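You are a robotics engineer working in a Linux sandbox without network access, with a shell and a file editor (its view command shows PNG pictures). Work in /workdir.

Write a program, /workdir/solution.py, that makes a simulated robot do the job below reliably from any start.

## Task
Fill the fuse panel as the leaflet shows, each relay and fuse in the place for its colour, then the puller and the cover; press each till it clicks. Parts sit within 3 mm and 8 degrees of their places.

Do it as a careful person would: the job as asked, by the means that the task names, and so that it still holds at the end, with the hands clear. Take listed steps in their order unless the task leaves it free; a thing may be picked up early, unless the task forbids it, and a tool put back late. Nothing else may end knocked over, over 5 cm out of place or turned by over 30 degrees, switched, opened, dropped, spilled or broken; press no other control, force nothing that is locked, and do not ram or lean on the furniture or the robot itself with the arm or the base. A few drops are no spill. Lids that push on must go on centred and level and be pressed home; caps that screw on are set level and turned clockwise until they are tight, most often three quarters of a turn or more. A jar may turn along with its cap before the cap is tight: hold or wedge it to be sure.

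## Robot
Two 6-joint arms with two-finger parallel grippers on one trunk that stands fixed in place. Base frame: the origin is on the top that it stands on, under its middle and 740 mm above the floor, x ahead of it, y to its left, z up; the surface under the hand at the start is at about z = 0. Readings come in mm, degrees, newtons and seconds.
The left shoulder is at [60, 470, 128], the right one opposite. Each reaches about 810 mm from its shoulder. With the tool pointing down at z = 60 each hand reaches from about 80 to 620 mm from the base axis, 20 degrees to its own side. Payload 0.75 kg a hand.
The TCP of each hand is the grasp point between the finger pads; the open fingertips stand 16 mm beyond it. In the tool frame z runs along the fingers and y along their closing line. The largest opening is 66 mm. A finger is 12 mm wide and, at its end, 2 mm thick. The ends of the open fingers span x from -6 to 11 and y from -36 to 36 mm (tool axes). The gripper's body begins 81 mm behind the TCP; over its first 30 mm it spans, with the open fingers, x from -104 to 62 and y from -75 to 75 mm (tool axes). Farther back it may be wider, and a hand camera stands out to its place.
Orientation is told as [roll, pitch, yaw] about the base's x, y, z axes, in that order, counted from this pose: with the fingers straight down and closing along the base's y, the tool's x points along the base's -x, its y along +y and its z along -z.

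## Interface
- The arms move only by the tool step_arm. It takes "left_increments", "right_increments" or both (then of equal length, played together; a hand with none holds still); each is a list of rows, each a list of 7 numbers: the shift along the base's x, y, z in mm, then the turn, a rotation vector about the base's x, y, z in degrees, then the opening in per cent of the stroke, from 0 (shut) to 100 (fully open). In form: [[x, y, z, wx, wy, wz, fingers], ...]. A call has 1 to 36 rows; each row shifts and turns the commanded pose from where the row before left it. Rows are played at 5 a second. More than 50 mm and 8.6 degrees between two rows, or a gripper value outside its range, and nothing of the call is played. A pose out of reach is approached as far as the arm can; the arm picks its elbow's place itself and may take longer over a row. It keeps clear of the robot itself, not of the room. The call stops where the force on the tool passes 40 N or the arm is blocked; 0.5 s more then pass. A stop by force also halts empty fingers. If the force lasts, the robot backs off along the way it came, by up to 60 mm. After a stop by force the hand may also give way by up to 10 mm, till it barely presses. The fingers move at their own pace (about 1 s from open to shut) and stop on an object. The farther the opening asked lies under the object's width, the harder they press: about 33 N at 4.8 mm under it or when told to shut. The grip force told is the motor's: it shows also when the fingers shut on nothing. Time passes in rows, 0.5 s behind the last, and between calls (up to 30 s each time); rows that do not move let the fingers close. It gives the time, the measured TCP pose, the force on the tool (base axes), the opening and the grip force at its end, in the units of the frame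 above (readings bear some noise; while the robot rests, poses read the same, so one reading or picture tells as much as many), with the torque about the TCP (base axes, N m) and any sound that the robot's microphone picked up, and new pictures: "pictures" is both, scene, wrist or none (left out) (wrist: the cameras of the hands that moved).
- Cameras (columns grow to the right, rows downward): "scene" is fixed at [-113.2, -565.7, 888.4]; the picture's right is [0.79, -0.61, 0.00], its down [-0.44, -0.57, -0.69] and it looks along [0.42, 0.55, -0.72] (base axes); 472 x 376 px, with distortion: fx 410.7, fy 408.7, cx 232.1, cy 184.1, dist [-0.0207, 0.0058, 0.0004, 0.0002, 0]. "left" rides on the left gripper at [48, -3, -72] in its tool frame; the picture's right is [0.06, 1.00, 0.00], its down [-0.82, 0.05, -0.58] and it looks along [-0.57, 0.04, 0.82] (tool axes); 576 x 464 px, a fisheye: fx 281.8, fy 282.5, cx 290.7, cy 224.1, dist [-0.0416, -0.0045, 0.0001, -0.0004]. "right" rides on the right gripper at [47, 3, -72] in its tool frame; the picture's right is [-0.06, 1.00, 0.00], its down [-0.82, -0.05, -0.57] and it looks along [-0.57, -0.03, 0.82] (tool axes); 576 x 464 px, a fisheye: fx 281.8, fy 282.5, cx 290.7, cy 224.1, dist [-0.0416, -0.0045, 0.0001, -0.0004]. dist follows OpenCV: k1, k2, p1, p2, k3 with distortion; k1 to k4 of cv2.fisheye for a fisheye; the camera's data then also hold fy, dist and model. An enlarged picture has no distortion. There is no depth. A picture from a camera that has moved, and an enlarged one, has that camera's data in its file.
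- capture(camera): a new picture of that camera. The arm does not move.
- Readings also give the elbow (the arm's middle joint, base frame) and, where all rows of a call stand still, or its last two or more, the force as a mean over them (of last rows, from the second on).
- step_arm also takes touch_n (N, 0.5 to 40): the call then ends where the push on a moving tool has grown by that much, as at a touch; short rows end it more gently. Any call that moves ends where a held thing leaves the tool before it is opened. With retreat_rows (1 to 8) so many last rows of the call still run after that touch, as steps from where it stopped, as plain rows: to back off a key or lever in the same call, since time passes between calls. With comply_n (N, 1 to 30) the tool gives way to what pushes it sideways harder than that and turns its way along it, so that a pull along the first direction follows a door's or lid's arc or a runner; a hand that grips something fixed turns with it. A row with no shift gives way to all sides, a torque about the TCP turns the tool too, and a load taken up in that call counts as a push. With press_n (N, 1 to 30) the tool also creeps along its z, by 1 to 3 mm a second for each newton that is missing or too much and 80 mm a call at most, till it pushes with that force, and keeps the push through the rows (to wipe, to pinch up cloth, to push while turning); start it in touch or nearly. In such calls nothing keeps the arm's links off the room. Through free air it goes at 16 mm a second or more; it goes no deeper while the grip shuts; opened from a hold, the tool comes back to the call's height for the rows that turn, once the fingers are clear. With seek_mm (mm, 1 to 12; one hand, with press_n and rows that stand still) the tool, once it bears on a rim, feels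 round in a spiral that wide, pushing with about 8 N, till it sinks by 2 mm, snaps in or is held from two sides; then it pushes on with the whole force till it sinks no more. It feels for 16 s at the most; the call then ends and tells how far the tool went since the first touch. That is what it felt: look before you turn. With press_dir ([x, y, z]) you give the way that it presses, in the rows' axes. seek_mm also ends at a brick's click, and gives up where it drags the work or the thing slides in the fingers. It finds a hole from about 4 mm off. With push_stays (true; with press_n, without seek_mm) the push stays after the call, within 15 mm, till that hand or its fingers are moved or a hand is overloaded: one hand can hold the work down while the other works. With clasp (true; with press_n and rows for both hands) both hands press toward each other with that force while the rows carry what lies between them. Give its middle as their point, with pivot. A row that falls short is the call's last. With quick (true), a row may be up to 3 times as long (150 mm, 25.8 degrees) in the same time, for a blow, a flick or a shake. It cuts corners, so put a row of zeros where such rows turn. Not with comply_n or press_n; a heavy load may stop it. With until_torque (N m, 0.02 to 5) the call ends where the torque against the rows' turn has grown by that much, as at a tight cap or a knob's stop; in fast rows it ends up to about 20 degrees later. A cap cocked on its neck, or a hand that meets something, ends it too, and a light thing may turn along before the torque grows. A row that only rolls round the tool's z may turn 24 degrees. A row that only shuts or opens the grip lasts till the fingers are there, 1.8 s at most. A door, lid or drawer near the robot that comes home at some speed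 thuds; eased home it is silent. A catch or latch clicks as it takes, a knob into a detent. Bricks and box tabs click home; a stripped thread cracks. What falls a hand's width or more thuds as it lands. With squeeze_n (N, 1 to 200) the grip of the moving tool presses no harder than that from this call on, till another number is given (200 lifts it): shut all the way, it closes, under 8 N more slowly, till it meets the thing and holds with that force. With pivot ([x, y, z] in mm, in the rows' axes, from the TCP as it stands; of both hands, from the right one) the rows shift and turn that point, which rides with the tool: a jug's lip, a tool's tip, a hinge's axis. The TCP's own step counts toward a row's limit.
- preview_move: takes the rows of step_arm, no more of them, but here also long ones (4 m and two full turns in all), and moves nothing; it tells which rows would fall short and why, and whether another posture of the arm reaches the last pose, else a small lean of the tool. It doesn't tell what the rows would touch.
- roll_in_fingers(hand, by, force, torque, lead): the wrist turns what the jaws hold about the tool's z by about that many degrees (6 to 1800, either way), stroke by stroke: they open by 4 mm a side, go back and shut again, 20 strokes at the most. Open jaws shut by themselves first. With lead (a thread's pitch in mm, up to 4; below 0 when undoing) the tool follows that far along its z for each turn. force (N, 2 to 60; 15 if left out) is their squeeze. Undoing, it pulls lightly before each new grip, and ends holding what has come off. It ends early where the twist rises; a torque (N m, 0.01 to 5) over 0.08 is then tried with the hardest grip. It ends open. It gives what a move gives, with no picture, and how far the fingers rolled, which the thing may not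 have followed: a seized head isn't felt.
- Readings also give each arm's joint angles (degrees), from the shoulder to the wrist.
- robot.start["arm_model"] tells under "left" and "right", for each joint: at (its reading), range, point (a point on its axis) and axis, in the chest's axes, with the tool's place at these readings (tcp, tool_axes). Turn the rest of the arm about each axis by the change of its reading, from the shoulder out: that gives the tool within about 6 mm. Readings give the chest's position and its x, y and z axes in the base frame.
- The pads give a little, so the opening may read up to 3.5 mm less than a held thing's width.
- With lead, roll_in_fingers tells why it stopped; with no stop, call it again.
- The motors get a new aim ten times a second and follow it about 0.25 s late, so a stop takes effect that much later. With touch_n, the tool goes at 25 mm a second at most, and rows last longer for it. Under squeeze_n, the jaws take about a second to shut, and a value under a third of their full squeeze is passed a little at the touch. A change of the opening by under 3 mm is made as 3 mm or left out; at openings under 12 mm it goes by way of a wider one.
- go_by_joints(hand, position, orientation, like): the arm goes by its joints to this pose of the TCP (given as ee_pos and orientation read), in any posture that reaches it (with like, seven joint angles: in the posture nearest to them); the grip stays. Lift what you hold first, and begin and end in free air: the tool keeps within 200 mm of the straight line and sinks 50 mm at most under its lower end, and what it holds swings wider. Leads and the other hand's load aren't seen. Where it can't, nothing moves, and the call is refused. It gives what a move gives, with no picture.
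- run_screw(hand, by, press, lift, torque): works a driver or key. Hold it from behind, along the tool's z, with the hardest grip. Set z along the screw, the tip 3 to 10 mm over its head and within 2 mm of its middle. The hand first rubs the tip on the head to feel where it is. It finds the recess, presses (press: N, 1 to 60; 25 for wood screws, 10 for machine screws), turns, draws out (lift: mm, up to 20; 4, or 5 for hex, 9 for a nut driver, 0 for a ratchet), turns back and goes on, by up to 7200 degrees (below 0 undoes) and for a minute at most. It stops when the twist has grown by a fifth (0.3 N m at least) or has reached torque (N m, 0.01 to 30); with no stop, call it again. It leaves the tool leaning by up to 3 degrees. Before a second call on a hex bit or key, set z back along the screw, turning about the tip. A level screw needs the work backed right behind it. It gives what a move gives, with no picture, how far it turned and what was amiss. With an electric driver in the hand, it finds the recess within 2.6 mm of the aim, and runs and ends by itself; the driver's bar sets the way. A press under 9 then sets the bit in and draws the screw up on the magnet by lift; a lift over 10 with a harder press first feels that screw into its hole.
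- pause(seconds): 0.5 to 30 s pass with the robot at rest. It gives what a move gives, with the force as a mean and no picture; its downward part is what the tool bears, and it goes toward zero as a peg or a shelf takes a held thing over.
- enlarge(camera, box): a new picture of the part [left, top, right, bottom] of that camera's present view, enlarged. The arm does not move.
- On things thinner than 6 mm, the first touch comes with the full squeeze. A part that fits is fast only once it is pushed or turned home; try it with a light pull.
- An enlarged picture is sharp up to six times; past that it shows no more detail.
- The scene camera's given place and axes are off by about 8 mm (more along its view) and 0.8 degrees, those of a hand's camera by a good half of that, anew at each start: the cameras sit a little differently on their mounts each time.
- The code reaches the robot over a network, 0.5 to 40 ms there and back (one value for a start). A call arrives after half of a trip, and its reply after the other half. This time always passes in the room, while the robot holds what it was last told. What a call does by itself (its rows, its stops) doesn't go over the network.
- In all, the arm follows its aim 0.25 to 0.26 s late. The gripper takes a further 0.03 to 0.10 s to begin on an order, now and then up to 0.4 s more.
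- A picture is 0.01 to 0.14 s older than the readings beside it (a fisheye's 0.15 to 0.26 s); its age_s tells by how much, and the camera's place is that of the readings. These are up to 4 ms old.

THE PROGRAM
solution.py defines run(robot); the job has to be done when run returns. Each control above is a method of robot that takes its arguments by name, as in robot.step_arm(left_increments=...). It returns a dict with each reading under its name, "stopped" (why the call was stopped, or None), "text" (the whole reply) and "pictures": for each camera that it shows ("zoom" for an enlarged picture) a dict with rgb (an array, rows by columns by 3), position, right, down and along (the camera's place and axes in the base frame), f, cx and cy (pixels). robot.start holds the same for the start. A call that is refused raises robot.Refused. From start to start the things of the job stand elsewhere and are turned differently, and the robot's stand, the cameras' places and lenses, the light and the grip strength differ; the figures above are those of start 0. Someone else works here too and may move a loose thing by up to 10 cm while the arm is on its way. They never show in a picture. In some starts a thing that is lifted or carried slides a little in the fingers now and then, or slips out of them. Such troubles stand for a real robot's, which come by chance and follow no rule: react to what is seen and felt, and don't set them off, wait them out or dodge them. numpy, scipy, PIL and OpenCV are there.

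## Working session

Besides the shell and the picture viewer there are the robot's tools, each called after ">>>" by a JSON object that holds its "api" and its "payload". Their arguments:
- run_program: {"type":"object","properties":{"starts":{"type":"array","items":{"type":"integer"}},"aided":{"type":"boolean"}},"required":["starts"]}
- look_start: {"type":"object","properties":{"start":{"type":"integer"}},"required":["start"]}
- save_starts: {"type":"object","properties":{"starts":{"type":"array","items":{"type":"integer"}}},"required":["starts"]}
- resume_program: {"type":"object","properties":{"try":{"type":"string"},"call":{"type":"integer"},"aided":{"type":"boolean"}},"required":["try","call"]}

Start 0 reads:
clock: 0.0
left_ee_pos: [425.7, 372.5, 225.5]
left_orientation: [0.2, 1.2, -0.2]
left_force: [0.2, -0.2, -0.4]
left_ft_torque: [-0.01, 0.0, -0.01]
left_opening: 66.0
left_grip_force: 0.0
left_joint angles: [14.9, 4.5, 0.0, 85.0, 0.1, 91.8, 14.7]
left_elbow: [140.0, 449.0, 422.0]
right_ee_pos: [394.8, -470.1, 202.2]
right_orientation: [-0.1, 1.1, 0.3]
right_force: [0.4, -0.4, -0.2]
right_ft_torque: [-0.03, -0.04, 0.03]
right_opening: 66.0
right_grip_force: 0.0
right_joint angles: [0.1, -3.7, 0.0, 99.3, -0.1, 85.6, -0.3]
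right_elbow: [100.1, -470.1, 431.1]
chest position: [0.1, -0.0, 128.0]
chest axes: [[1.0, 0.0, 0.0], [0.0, 1.0, 0.0], [0.0, 0.0, 1.0]]
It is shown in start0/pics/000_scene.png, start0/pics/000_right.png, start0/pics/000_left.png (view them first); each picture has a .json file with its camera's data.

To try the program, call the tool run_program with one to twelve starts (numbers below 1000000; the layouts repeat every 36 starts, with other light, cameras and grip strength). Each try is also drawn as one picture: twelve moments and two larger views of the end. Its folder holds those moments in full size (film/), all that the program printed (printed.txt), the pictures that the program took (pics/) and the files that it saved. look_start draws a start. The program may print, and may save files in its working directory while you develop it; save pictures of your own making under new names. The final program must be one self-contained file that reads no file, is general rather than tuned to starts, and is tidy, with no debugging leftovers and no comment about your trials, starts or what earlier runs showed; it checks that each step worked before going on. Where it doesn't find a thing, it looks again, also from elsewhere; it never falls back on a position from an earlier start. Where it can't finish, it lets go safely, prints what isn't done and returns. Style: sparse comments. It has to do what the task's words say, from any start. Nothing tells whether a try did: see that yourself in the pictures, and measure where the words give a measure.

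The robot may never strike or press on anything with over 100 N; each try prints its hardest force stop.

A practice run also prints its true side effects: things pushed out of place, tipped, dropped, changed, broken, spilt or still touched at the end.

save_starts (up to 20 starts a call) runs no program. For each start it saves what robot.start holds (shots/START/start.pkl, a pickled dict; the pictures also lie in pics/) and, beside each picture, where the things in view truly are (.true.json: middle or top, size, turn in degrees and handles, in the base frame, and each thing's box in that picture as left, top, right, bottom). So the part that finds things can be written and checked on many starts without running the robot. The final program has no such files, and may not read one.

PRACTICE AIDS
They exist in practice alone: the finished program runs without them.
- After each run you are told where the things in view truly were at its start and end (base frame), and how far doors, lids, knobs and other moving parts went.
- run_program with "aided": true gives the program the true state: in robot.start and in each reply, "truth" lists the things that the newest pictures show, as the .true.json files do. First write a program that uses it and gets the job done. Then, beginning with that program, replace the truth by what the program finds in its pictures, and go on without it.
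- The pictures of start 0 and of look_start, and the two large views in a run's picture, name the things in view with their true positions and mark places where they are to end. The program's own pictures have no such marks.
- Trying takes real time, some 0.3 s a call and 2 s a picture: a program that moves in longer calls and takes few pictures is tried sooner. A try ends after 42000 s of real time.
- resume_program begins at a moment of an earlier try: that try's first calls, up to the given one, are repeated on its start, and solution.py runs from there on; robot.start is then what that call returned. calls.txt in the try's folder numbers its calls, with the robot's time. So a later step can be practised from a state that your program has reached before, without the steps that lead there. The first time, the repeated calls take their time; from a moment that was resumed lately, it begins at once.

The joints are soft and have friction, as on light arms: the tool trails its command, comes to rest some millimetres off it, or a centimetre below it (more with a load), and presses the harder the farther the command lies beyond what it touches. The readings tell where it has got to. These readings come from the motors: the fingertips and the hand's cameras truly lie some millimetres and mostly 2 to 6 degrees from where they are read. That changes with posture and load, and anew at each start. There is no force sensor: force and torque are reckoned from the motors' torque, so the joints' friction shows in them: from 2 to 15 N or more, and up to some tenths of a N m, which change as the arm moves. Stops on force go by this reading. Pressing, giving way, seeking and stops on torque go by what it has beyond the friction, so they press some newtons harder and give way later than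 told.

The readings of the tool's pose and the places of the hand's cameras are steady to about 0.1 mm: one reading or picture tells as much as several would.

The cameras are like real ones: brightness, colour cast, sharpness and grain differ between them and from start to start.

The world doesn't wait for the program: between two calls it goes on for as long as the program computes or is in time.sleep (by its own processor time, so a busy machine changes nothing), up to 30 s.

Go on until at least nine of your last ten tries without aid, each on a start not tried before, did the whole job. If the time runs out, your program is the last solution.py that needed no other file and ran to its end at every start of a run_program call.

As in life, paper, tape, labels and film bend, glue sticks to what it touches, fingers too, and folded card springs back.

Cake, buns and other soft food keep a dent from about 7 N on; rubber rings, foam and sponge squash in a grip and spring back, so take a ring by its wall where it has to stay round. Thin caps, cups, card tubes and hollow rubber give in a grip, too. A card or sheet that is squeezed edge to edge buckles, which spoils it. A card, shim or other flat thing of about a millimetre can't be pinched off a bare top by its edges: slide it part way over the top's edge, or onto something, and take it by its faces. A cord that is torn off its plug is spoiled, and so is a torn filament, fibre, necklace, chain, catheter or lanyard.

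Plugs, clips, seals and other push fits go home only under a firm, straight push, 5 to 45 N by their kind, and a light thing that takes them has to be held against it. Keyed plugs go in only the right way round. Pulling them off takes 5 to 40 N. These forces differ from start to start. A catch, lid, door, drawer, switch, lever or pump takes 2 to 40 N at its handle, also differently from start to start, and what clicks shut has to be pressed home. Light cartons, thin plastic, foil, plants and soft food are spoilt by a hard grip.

```bash
cd /workdir; ls -laR . | head -50; cat start0/pics/*.json; nproc; free -g; python3 -c "import cv2, scipy, numpy; print(cv2.__version__, scipy.__version__, numpy.__version__)"
```

```text
.:
total 16
drwxr-xr-x  4 agent agent 4096 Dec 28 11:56 .
drwxr-xr-x 22 root  root  4096 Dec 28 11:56 ..
drwxr-xr-x  2 agent agent 4096 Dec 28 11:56 pics
drwxr-xr-x  3 agent agent 4096 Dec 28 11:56 start0

./pics:
total 8
drwxr-xr-x 2 agent agent 4096 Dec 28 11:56 .
drwxr-xr-x 4 agent agent 4096 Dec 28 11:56 ..

./start0:
total 12
drwxr-xr-x 3 agent agent 4096 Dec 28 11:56 .
drwxr-xr-x 4 agent agent 4096 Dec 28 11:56 ..
drwxr-xr-x 2 agent agent 4096 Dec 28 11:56 pics

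./start0/pics:
total 1044
drwxr-xr-x 2 agent agent   4096 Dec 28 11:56 .
drwxr-xr-x 3 agent agent   4096 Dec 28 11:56 ..
-rw-r--r-- 1 agent agent    273 Jan  1  1970 000_left.json
-rw-r--r-- 1 agent agent 392255 Jan  1  1970 000_left.png
-rw-r--r-- 1 agent agent    272 Jan  1  1970 000_right.json
-rw-r--r-- 1 agent agent 354514 Jan  1  1970 000_right.png
-rw-r--r-- 1 agent agent    275 Jan  1  1970 000_scene.json
-rw-r--r-- 1 agent agent 296500 Jan  1  1970 000_scene.png
{"position": [379.1, 369.4, 298.2], "right": [-0.0573, 0.9984, 0.0055], "down": [0.8271, 0.0443, 0.5603], "along": [0.5591, 0.0366, -0.8283], "f": 281.8, "cx": 290.7, "cy": 224.1, "fy": 282.5, "dist": [-0.0416, -0.0045, 0.0001, -0.0004], "model": "fisheye", "age_s": 0.173}{"position": [348.3, -467.3, 274.2], "right": [0.0532, 0.9985, -0.0026], "down": [0.8268, -0.0426, 0.5608], "along": [0.56, -0.0319, -0.8279], "f": 281.8, "cx": 290.7, "cy": 224.1, "fy": 282.5, "dist": [-0.0416, -0.0045, 0.0001, -0.0004], "model": "fisheye", "age_s": 0.2}{"position": [-113.2, -565.7, 888.4], "right": [0.7937, -0.6084, 0.0], "down": [-0.4397, -0.5736, -0.6912], "along": [0.4205, 0.5485, -0.7227], "f": 410.7, "cx": 232.1, "cy": 184.1, "fy": 408.7, "dist": [-0.0207, 0.0058, 0.0004, 0.0002, 0], "model": "radial", "age_s": 0.031}2
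               total        used        free      shared  buff/cache   available
Mem:               3           0           3           0           0           3
Swap:              0           0           0
4.12.0 1.16.1 2.3.5
```

View /workdir/start0/pics/000_scene.png

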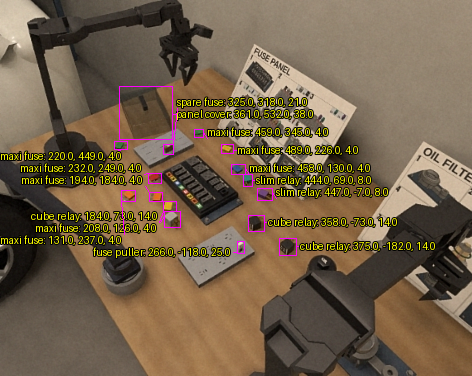

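View /workdir/start0/pics/000_right.png

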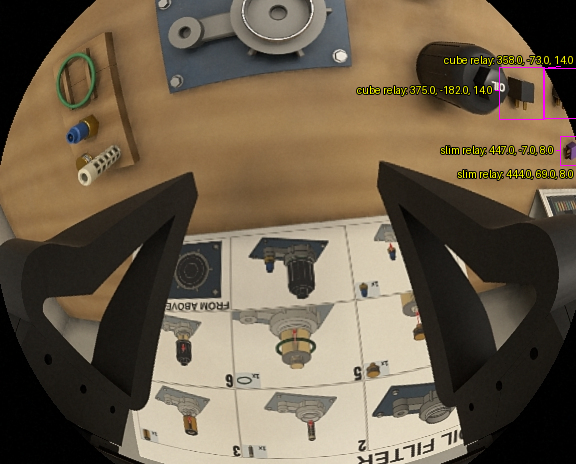

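View /workdir/start0/pics/000_left.png

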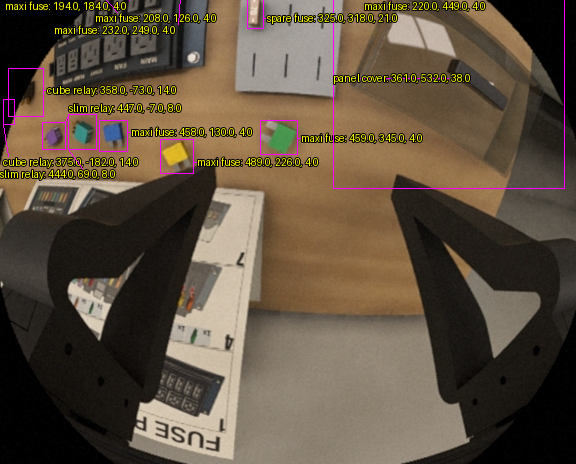

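>>> {"api": "save_starts", "payload": {"starts": [0,1,2,3,4,5,6,7,8,9,10,11,12,13,14,15,16,17,18,19]}}

```text
shots/0: start.pkl, pics/000_scene.true.json, pics/000_right.true.json, pics/000_left.true.json
shots/1: start.pkl, pics/000_scene.true.json, pics/000_right.true.json, pics/000_left.true.json
shots/2: start.pkl, pics/000_scene.true.json, pics/000_right.true.json, pics/000_left.true.json
shots/3: start.pkl, pics/000_scene.true.json, pics/000_right.true.json, pics/000_left.true.json
shots/4: start.pkl, pics/000_scene.true.json, pics/000_right.true.json, pics/000_left.true.json
shots/5: start.pkl, pics/000_scene.true.json, pics/000_right.true.json, pics/000_left.true.json
shots/6: start.pkl, pics/000_scene.true.json, pics/000_right.true.json, pics/000_left.true.json
shots/7: start.pkl, pics/000_scene.true.json, pics/000_right.true.json, pics/000_left.true.json
shots/8: start.pkl, pics/000_scene.true.json, pics/000_right.true.json, pics/000_left.true.json
shots/9: start.pkl, pics/000_scene.true.json, pics/000_right.true.json, pics/000_left.true.json
shots/10: start.pkl, pics/000_scene.true.json, pics/000_right.true.json, pics/000_left.true.json
shots/11: start.pkl, pics/000_scene.true.json, pics/000_right.true.json, pics/000_left.true.json
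shots/12: start.pkl, pics/000_scene.true.json, pics/000_right.true.json, pics/000_left.true.json
shots/13: start.pkl, pics/000_scene.true.json, pics/000_right.true.json, pics/000_left.true.json
shots/14: start.pkl, pics/000_scene.true.json, pics/000_right.true.json, pics/000_left.true.json
shots/15: start.pkl, pics/000_scene.true.json, pics/000_right.true.json, pics/000_left.true.json
shots/16: start.pkl, pics/000_scene.true.json, pics/000_right.true.json, pics/000_left.true.json
shots/17: start.pkl, pics/000_scene.true.json, pics/000_right.true.json, pics/000_left.true.json
shots/18: start.pkl, pics/000_scene.true.json, pics/000_right.true.json, pics/000_left.true.json
shots/19: start.pkl, pics/000_scene.true.json, pics/000_right.true.json, pics/000_left.true.json
```

>>> {"api": "look_start", "payload": {"start": 1}}

```text
clock: 0.0
left_ee_pos: [312.3, 279.2, 285.7]
left_orientation: [0.6, 0.9, 0.0]
left_force: [0.7, -0.6, -1.2]
left_ft_torque: [-0.01, 0.03, 0.03]
left_opening: 66.1
left_grip_force: 0.0
left_joint angles: [37.1, -6.6, 0.0, 86.5, 0.0, 101.2, 37.0]
left_elbow: [79.9, 455.0, 432.9]
right_ee_pos: [344.7, -66.9, 223.5]
right_orientation: [-1.0, 0.9, 0.5]
right_force: [0.5, -0.7, -0.2]
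right_ft_torque: [-0.03, -0.02, 0.0]
right_opening: 66.1
right_grip_force: 0.1
right_joint angles: [54.7, 31.3, 0.0, 45.3, 0.1, 104.8, 54.2]
right_elbow: [179.2, -301.0, 354.1]
chest position: [-0.1, 0.0, 128.0]
chest axes: [[1.0, -0.0002, 0.0], [0.0002, 1.0, 0.0], [0.0, 0.0, 1.0]]
pictures: runs/002_start1/pics/000_scene.png, runs/002_start1/pics/000_right.png, runs/002_start1/pics/000_left.png
```

```bash
cd /workdir; cat shots/0/pics/000_scene.true.json; echo; python3 -c "
import pickle
d=pickle.load(open('shots/0/start.pkl','rb'))
for k,v in d.items():
    if k=='pictures':
        for c,p in v.items(): print(c,{a:(b.shape if a=='rgb' else b) for a,b in p.items()})
    else: print(k,':',v)
"; ls shots/0/pics
```

```text
{"time_s": 0.0, "things": [{"name": "cube relay", "centre": [358.0, -73.0, 14.0], "size": [28.0, 28.0, 38.0], "yaw": -9.0, "tilt": 90, "foot_top_z": [0.0, 28.0], "box": [248, 215, 264, 231]}, {"name": "cube relay", "centre": [184.0, 73.0, 14.0], "size": [28.0, 28.0, 38.0], "yaw": -81.0, "tilt": 90, "foot_top_z": [0.0, 28.0], "box": [164, 211, 180, 227]}, {"name": "cube relay", "centre": [375.0, -182.0, 14.0], "size": [28.0, 28.0, 38.0], "yaw": 4.0, "tilt": 90, "foot_top_z": [0.0, 28.0], "box": [279, 238, 296, 255]}, {"name": "slim relay", "centre": [447.0, -7.0, 8.0], "size": [15.0, 23.0, 38.0], "yaw": -70.0, "tilt": 90, "foot_top_z": [0.0, 15.0], "box": [257, 188, 272, 200]}, {"name": "slim relay", "centre": [444.0, 69.0, 8.0], "size": [15.0, 23.0, 38.0], "yaw": -119.0, "tilt": 90, "foot_top_z": [0.0, 15.0], "box": [243, 174, 252, 186]}, {"name": "maxi fuse", "centre": [194.0, 184.0, 4.0], "size": [9.0, 29.0, 33.0], "yaw": 137.0, "tilt": 88, "foot_top_z": [-1.0, 9.0], "box": [149, 192, 162, 201]}, {"name": "maxi fuse", "centre": [208.0, 126.0, 4.0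], "size": [9.0, 29.0, 33.0], "yaw": -42.0, "tilt": 88, "foot_top_z": [-1.0, 9.0], "box": [163, 201, 176, 211]}, {"name": "maxi fuse", "centre": [458.0, 130.0, 4.0], "size": [9.0, 29.0, 33.0], "yaw": 3.0, "tilt": 88, "foot_top_z": [-1.0, 9.0], "box": [231, 164, 245, 174]}, {"name": "maxi fuse", "centre": [220.0, 449.0, 4.0], "size": [9.0, 29.0, 33.0], "yaw": -51.0, "tilt": 88, "foot_top_z": [-1.0, 9.0], "box": [114, 141, 127, 149]}, {"name": "maxi fuse", "centre": [232.0, 249.0, 4.0], "size": [9.0, 29.0, 33.0], "yaw": -95.0, "tilt": 88, "foot_top_z": [-1.0, 9.0], "box": [148, 173, 161, 183]}, {"name": "maxi fuse", "centre": [489.0, 226.0, 4.0], "size": [9.0, 29.0, 33.0], "yaw": 23.0, "tilt": 88, "foot_top_z": [-1.0, 9.0], "box": [221, 144, 233, 153]}, {"name": "maxi fuse", "centre": [131.0, 237.0, 4.0], "size": [9.0, 29.0, 33.0], "yaw": -169.0, "tilt": 88, "foot_top_z": [-1.0, 9.0], "box": [121, 190, 135, 201]}, {"name": "maxi fuse", "centre": [459.0, 345.0, 4.0], "size": [9.0, 29.0, 33.0], "yaw": -113.0, "tilt": 88, "foot_top_z": [-1.0, 9.0], "box": [194, 129, 203, 137]}, {"name": "fuse puller", "centre": [266.0, -118.0, 25.0], "size": [8.0, 13.0, 42.0], "yaw": -93.0, "tilt": 0, "foot_top_z": [4.0, 46.0], "box": [237, 241, 244, 253]}, {"name": "panel cover", "centre": [361.0, 532.0, 38.0], "size": [202.0, 132.0, 76.0], "yaw": 74.0, "tilt": 0, "foot_top_z": [0.0, 76.0], "box": [119, 86, 172, 139]}, {"name": "spare fuse", "centre": [325.0, 318.0, 21.0], "size": [9.0, 29.0, 33.0], "yaw": -90.0, "tilt": 0, "foot_top_z": [5.0, 38.0], "box": [163, 144, 173, 154]}]}
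stopped : None
text : clock: 0.0
left_ee_pos: [425.7, 372.5, 225.5]
left_orientation: [0.2, 1.2, -0.2]
left_force: [0.2, -0.2, -0.4]
left_ft_torque: [-0.01, 0.0, -0.01]
left_opening: 66.0
left_grip_force: 0.0
left_joint angles: [14.9, 4.5, 0.0, 85.0, 0.1, 91.8, 14.7]
left_elbow: [140.0, 449.0, 422.0]
right_ee_pos: [394.8, -470.1, 202.2]
right_orientation: [-0.1, 1.1, 0.3]
right_force: [0.4, -0.4, -0.2]
right_ft_torque: [-0.03, -0.04, 0.03]
right_opening: 66.0
right_grip_force: 0.0
right_joint angles: [0.1, -3.7, 0.0, 99.3, -0.1, 85.6, -0.3]
right_elbow: [100.1, -470.1, 431.1]
chest position: [0.1, -0.0, 128.0]
chest axes: [[1.0, 0.0, 0.0], [0.0, 1.0, 0.0], [0.0, 0.0, 1.0]]
clock : 0.0
left_ee_pos : [425.7, 372.5, 225.5]
left_orientation : [0.2, 1.2, -0.2]
left_force : [0.2, -0.2, -0.4]
left_ft_torque : [-0.01, 0.0, -0.01]
left_opening : 66.0
left_grip_force : 0.0
left_joint angles : [14.9, 4.5, 0.0, 85.0, 0.1, 91.8, 14.7]
left_elbow : [140.0, 449.0, 422.0]
right_ee_pos : [394.8, -470.1, 202.2]
right_orientation : [-0.1, 1.1, 0.3]
right_force : [0.4, -0.4, -0.2]
right_ft_torque : [-0.03, -0.04, 0.03]
right_opening : 66.0
right_grip_force : 0.0
right_joint angles : [0.1, -3.7, 0.0, 99.3, -0.1, 85.6, -0.3]
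right_elbow : [100.1, -470.1, 431.1]
chest position : [0.1, -0.0, 128.0]
chest axes : [[1.0, 0.0, 0.0], [0.0, 1.0, 0.0], [0.0, 0.0, 1.0]]
scene {'position': array([-113.2, -565.7,  888.4]), 'right': array([ 0.7937, -0.6084,  0.    ]), 'down': array([-0.4397, -0.5736, -0.6912]), 'along': array([ 0.4205,  0.5485, -0.7227]), 'f': 410.7, 'cx': 232.1, 'cy': 184.1, 'fy': 408.7, 'dist': array([-0.0207,  0.0058,  0.0004,  0.0002,  0.    ]), 'model': 'radial', 'age_s': 0.031, 'rgb': (376, 472, 3)}
right {'position': array([ 348.3, -467.3,  274.2]), 'right': array([ 0.0532,  0.9985, -0.0026]), 'down': array([ 0.8268, -0.0426,  0.5608]), 'along': array([ 0.56  , -0.0319, -0.8279]), 'f': 281.8, 'cx': 290.7, 'cy': 224.1, 'fy': 282.5, 'dist': array([-0.0416, -0.0045,  0.0001, -0.0004]), 'model': 'fisheye', 'age_s': 0.2, 'rgb': (464, 576, 3)}
left {'position': array([379.1, 369.4, 298.2]), 'right': array([-0.0573,  0.9984,  0.0055]), 'down': array([0.8271, 0.0443, 0.5603]), 'along': array([ 0.5591,  0.0366, -0.8283]), 'f': 281.8, 'cx': 290.7, 'cy': 224.1, 'fy': 282.5, 'dist': array([-0.0416, -0.0045,  0.0001, -0.0004]), 'model': 'fisheye', 'age_s': 0.173, 'rgb': (464, 576, 3)}
arm_model : {'left': {'at': [14.9, 4.46, 0.0, 85.0, 0.07, 91.77, 14.68], 'range': [[-175.0, 175.0], [-104.0, 70.0], [0.0, 0.0], [2.0, 178.0], [-175.0, 175.0], [-105.0, 126.0], [-175.0, 175.0]], 'point': [[60.0, 470.0, -48.0], [60.0, 470.0, 0.0], [60.0, 470.0, 0.0], [139.9, 448.7, 294.5], [333.2, 397.3, 296.4], [429.8, 371.6, 297.3], [427.6, 372.0, 192.6]], 'axis': [[0.0, 0.0, -1.0], [0.2572, 0.9664, 0.0], [0.0, 0.0, 0.0], [0.2572, 0.9664, 0.0], [-0.9663, 0.2571, -0.0095], [0.2572, 0.9664, -0.0013], [0.021, -0.0043, 0.9998]], 'slides': [False, False, False, False, False, False, False], 'tcp': [425.7, 372.4, 97.6],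 'tool_axes': [[-0.9998, 0.0031, 0.0202], [0.0032, 1.0, 0.0042], [-0.0202, 0.0043, -0.9998]]}, 'right': {'at': [0.05, -3.69, 0.0, 99.31, -0.1, 85.55, -0.33], 'range': [[-175.0, 175.0], [-104.0, 70.0], [0.0, 0.0], [2.0, 178.0], [-175.0, 175.0], [-105.0, 126.0], [-175.0, 175.0]], 'point': [[60.0, -470.0, -48.0], [60.0, -470.0, 0.0], [60.0, -470.0, 0.0], [100.1, -470.0, 303.2], [299.2, -469.8, 283.7], [398.7, -469.7, 273.9], [396.5, -469.9, 169.2]], 'axis': [[0.0, 0.0, 1.0], [-0.0009, 1.0, 0.0], [0.0, 0.0, 0.0], [-0.0009, 1.0, 0.0], [0.9952, 0.0009, -0.0979], [-0.0011, 1.0, -0.0017], [-0.0205, -0.0017, -0.9998]], 'slides': [False, False, False, False, False, False, False], 'tcp': [394.7, -470.0, 74.2], 'tool_axes': [[-0.9998, -0.006, 0.0197], [-0.006, 1.0, -0.0016], [-0.0197, -0.0017, -0.9998]]}}
000_left.json
000_left.png
000_left.true.json
000_right.json
000_right.png
000_right.true.json
000_scene.json
000_scene.png
000_scene.true.json
```

View /workdir/runs/002_start1/pics/000_scene.png

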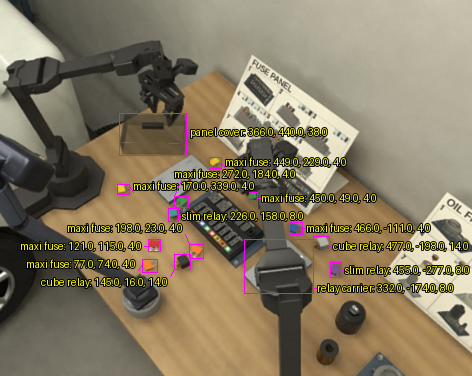

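```bash
cd /workdir; cat > solution.py <<'EOF'
import numpy as np
from PIL import Image
def run(robot):
    for i,box in enumerate([[215,35,365,175],[245,40,320,105],[290,65,365,130],[225,85,300,150],[270,110,345,175],[150,145,250,230],[105,80,205,175],[170,210,300,290],[110,160,190,235],[190,120,280,205]]):
        r=robot.enlarge(camera='scene',box=box)
        p=r['pictures']['zoom']
        print(i,p['rgb'].shape,{k:v for k,v in p.items() if k!='rgb'})
    print(r['text'])
    print(dir(robot))
EOF
```

```text
(no output)
```

>>> {"api": "run_program", "payload": {"starts": [0], "aided": true}}

```text
start 0: the program ran to its end; ended at 0 s after 10 calls; force stops 0; side effects: none; picture: runs/003_start0/film.png
truly, at the start (base frame, mm): cube relay middle [358.0, -73.0, 14.0], turned -9.0 degrees; cube relay middle [184.0, 73.0, 14.0], turned -81.0 degrees; cube relay middle [375.0, -182.0, 14.0], turned 4.0 degrees; slim relay middle [447.0, -7.0, 8.0], turned -70.0 degrees; slim relay middle [444.0, 69.0, 8.0], turned -119.0 degrees; maxi fuse middle [194.0, 184.0, 4.0], turned 137.0 degrees; maxi fuse middle [208.0, 126.0, 4.0], turned -42.0 degrees; maxi fuse middle [458.0, 130.0, 4.0], turned 3.0 degrees; maxi fuse middle [220.0, 449.0, 4.0], turned -51.0 degrees; maxi fuse middle [232.0, 249.0, 4.0], turned -95.0 degrees; maxi fuse middle [489.0, 226.0, 4.0], turned 23.0 degrees; maxi fuse middle [131.0, 237.0, 4.0], turned -169.0 degrees; maxi fuse middle [459.0, 345.0, 4.0], turned -113.0 degrees; fuse puller middle [266.0, -118.0, 25.0], turned -93.0 degrees; panel cover middle [361.0, 532.0, 38.0], turned 74.0 degrees; spare fuse middle [325.0, 318.0, 21.0], turned -90.0 degrees
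truly, at the end (base frame, mm): cube relay middle [358.0, -73.0, 14.0], turned -9.0 degrees; cube relay middle [184.0, 73.0, 14.0], turned -81.0 degrees; cube relay middle [375.0, -182.0, 14.0], turned 4.0 degrees; slim relay middle [447.0, -7.0, 8.0], turned -70.0 degrees; slim relay middle [444.0, 69.0, 8.0], turned -119.0 degrees; maxi fuse middle [194.0, 184.0, 4.0], turned 137.0 degrees; maxi fuse middle [208.0, 126.0, 4.0], turned -42.0 degrees; maxi fuse middle [458.0, 130.0, 4.0], turned 3.0 degrees; maxi fuse middle [220.0, 449.0, 4.0], turned -51.0 degrees; maxi fuse middle [232.0, 249.0, 4.0], turned -95.0 degrees; maxi fuse middle [489.0, 226.0, 4.0], turned 23.0 degrees; maxi fuse middle [131.0, 237.0, 4.0], turned -169.0 degrees; maxi fuse middle [459.0, 345.0, 4.0], turned -113.0 degrees; fuse puller middle [266.0, -118.0, 25.0], turned -93.0 degrees; panel cover middle [361.0, 532.0, 38.0], turned 74.0 degrees; spare fuse middle [325.0, 318.0, 21.0], turned -90.0 degrees
 3) {'position': array([-113.2, -565.7,  888.4]), 'right': array([ 0.7937, -0.6084,  0.    ]), 'down': array([-0.4397, -0.5736, -0.6912]), 'along': array([ 0.4205,  0.5485, -0.7227]), 'f': 2351.6, 'cx': -311.9, 'cy': 687.8, 'age_s': 0.028}
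3 (376, 472, 3) {'position': array([-113.2, -565.7,  888.4]), 'right': array([ 0.7937, -0.6084,  0.    ]), 'down': array([-0.4397, -0.5736, -0.6912]), 'along': array([ 0.4205,  0.5485, -0.7227]), 'f': 2360.6, 'cx': 60.9, 'cy': 573.5, 'age_s': 0.034}
4 (376, 472, 3) {'position': array([-113.2, -565.7,  888.4]), 'right': array([ 0.7937, -0.6084,  0.    ]), 'down': array([-0.4397, -0.5736, -0.6912]), 'along': array([ 0.4205,  0.5485, -0.7227]), 'f': 2360.6, 'cx': -198.2, 'cy': 428.8, 'age_s': 0.041}
5 (376, 472, 3) {'position': array([-113.2, -565.7,  888.4]), 'right': array([ 0.7937, -0.6084,  0.    ]), 'down': array([-0.4397, -0.5736, -0.6912]), 'along': array([ 0.4205,  0.5485, -0.7227]), 'f': 1806.0, 'cx': 377.3, 'cy': 173.1, 'age_s': 0.048}
6 (376, 472, 3) {'position': array([-113.2, -565.7,  888.4]), 'right': array([ 0.7937, -0.6084,  0.    ]), 'down': array([-0.4397, -0.5736, -0.6912]), 'along': array([ 0.4205,  0.5485, -0.7227]), 'f': 1611.9, 'cx': 539.4, 'cy': 412.1, 'age_s': 0.032}
7 (376, 472, 3) {'position': array([-113.2, -565.7,  888.4]), 'right': array([ 0.7937, -0.6084,  0.    ]), 'down': array([-0.4397, -0.5736, -0.6912]), 'along': array([ 0.4205,  0.5485, -0.7227]), 'f': 1488.9, 'cx': 225.5, 'cy': -52.3, 'age_s': 0.038}
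8 (376, 472, 3) {'position': array([-113.2, -565.7,  888.4]), 'right': array([ 0.7937, -0.6084,  0.    ]), 'down': array([-0.4397, -0.5736, -0.6912]), 'along': array([ 0.4205,  0.5485, -0.7227]), 'f': 2046.3, 'cx': 645.8, 'cy': 120.8, 'age_s': 0.045}
9 (376, 472, 3) {'position': array([-113.2, -565.7,  888.4]), 'right': array([ 0.7937, -0.6084,  0.    ]), 'down': array([-0.4397, -0.5736, -0.6912]), 'along': array([ 0.4205,  0.5485, -0.7227]), 'f': 1807.7, 'cx': 223.1, 'cy': 283.7, 'age_s': 0.052}
4.40 times; it has an f, cx and cy of its own
['Refused', '__class__', '__delattr__', '__dict__', '__dir__', '__doc__', '__eq__', '__firstlineno__', '__format__', '__ge__', '__getattr__', '__getattribute__', '__getstate__', '__gt__', '__hash__', '__init__', '__init_subclass__', '__le__', '__lt__', '__module__', '__ne__', '__new__', '__reduce__', '__reduce_ex__', '__repr__', '__setattr__', '__sizeof__', '__static_attributes__', '__str__', '__subclasshook__', '__weakref__', '_answer', '_n', 'start']
```

```bash
cd /workdir; ls runs/003_start0 runs/003_start0/pics; mkdir -p tools v; cat > tools/mont.py <<'EOF'
import sys
from PIL import Image, ImageDraw
def mont(files,out,cols=2,scale=1.0):
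    ims=[Image.open(f).convert('RGB') for f in files]
    ims=[i.resize((int(i.width*scale),int(i.height*scale)),Image.LANCZOS) for i in ims]
    w=max(i.width for i in ims);h=max(i.height for i in ims)
    rows=(len(ims)+cols-1)//cols
    M=Image.new('RGB',(w*cols,h*rows))
    for k,i in enumerate(ims):
        d=ImageDraw.Draw(i); d.text((3,3),'/'.join(files[k].split('/')[-3::2])[-30:],fill=(255,255,0))
        M.paste(i,((k%cols)*w,(k//cols)*h))
    M.save(out)
if __name__=='__main__':
    mont(sys.argv[4:],sys.argv[1],int(sys.argv[2]),float(sys.argv[3]))
EOF
f=(runs/003_start0/pics/*zoom*.png); python3 tools/mont.py v/a.png 2 1.7 ${f[@]:1:4}; python3 tools/mont.py v/b.png 2 1.7 ${f[@]:5:4};  python3 tools/mont.py v/c.png 2 1.7 ${f[0]} ${f[9]}
```

```text
runs/003_start0:
calls.txt
film
film.png
pics
printed.txt
solution.py

runs/003_start0/pics:
000_left.json
000_left.png
000_right.json
000_right.png
000_scene.json
000_scene.png
001_zoom.json
001_zoom.png
002_zoom.json
002_zoom.png
003_zoom.json
003_zoom.png
004_zoom.json
004_zoom.png
005_zoom.json
005_zoom.png
006_zoom.json
006_zoom.png
007_zoom.json
007_zoom.png
008_zoom.json
008_zoom.png
009_zoom.json
009_zoom.png
010_zoom.json
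010_zoom.png
```

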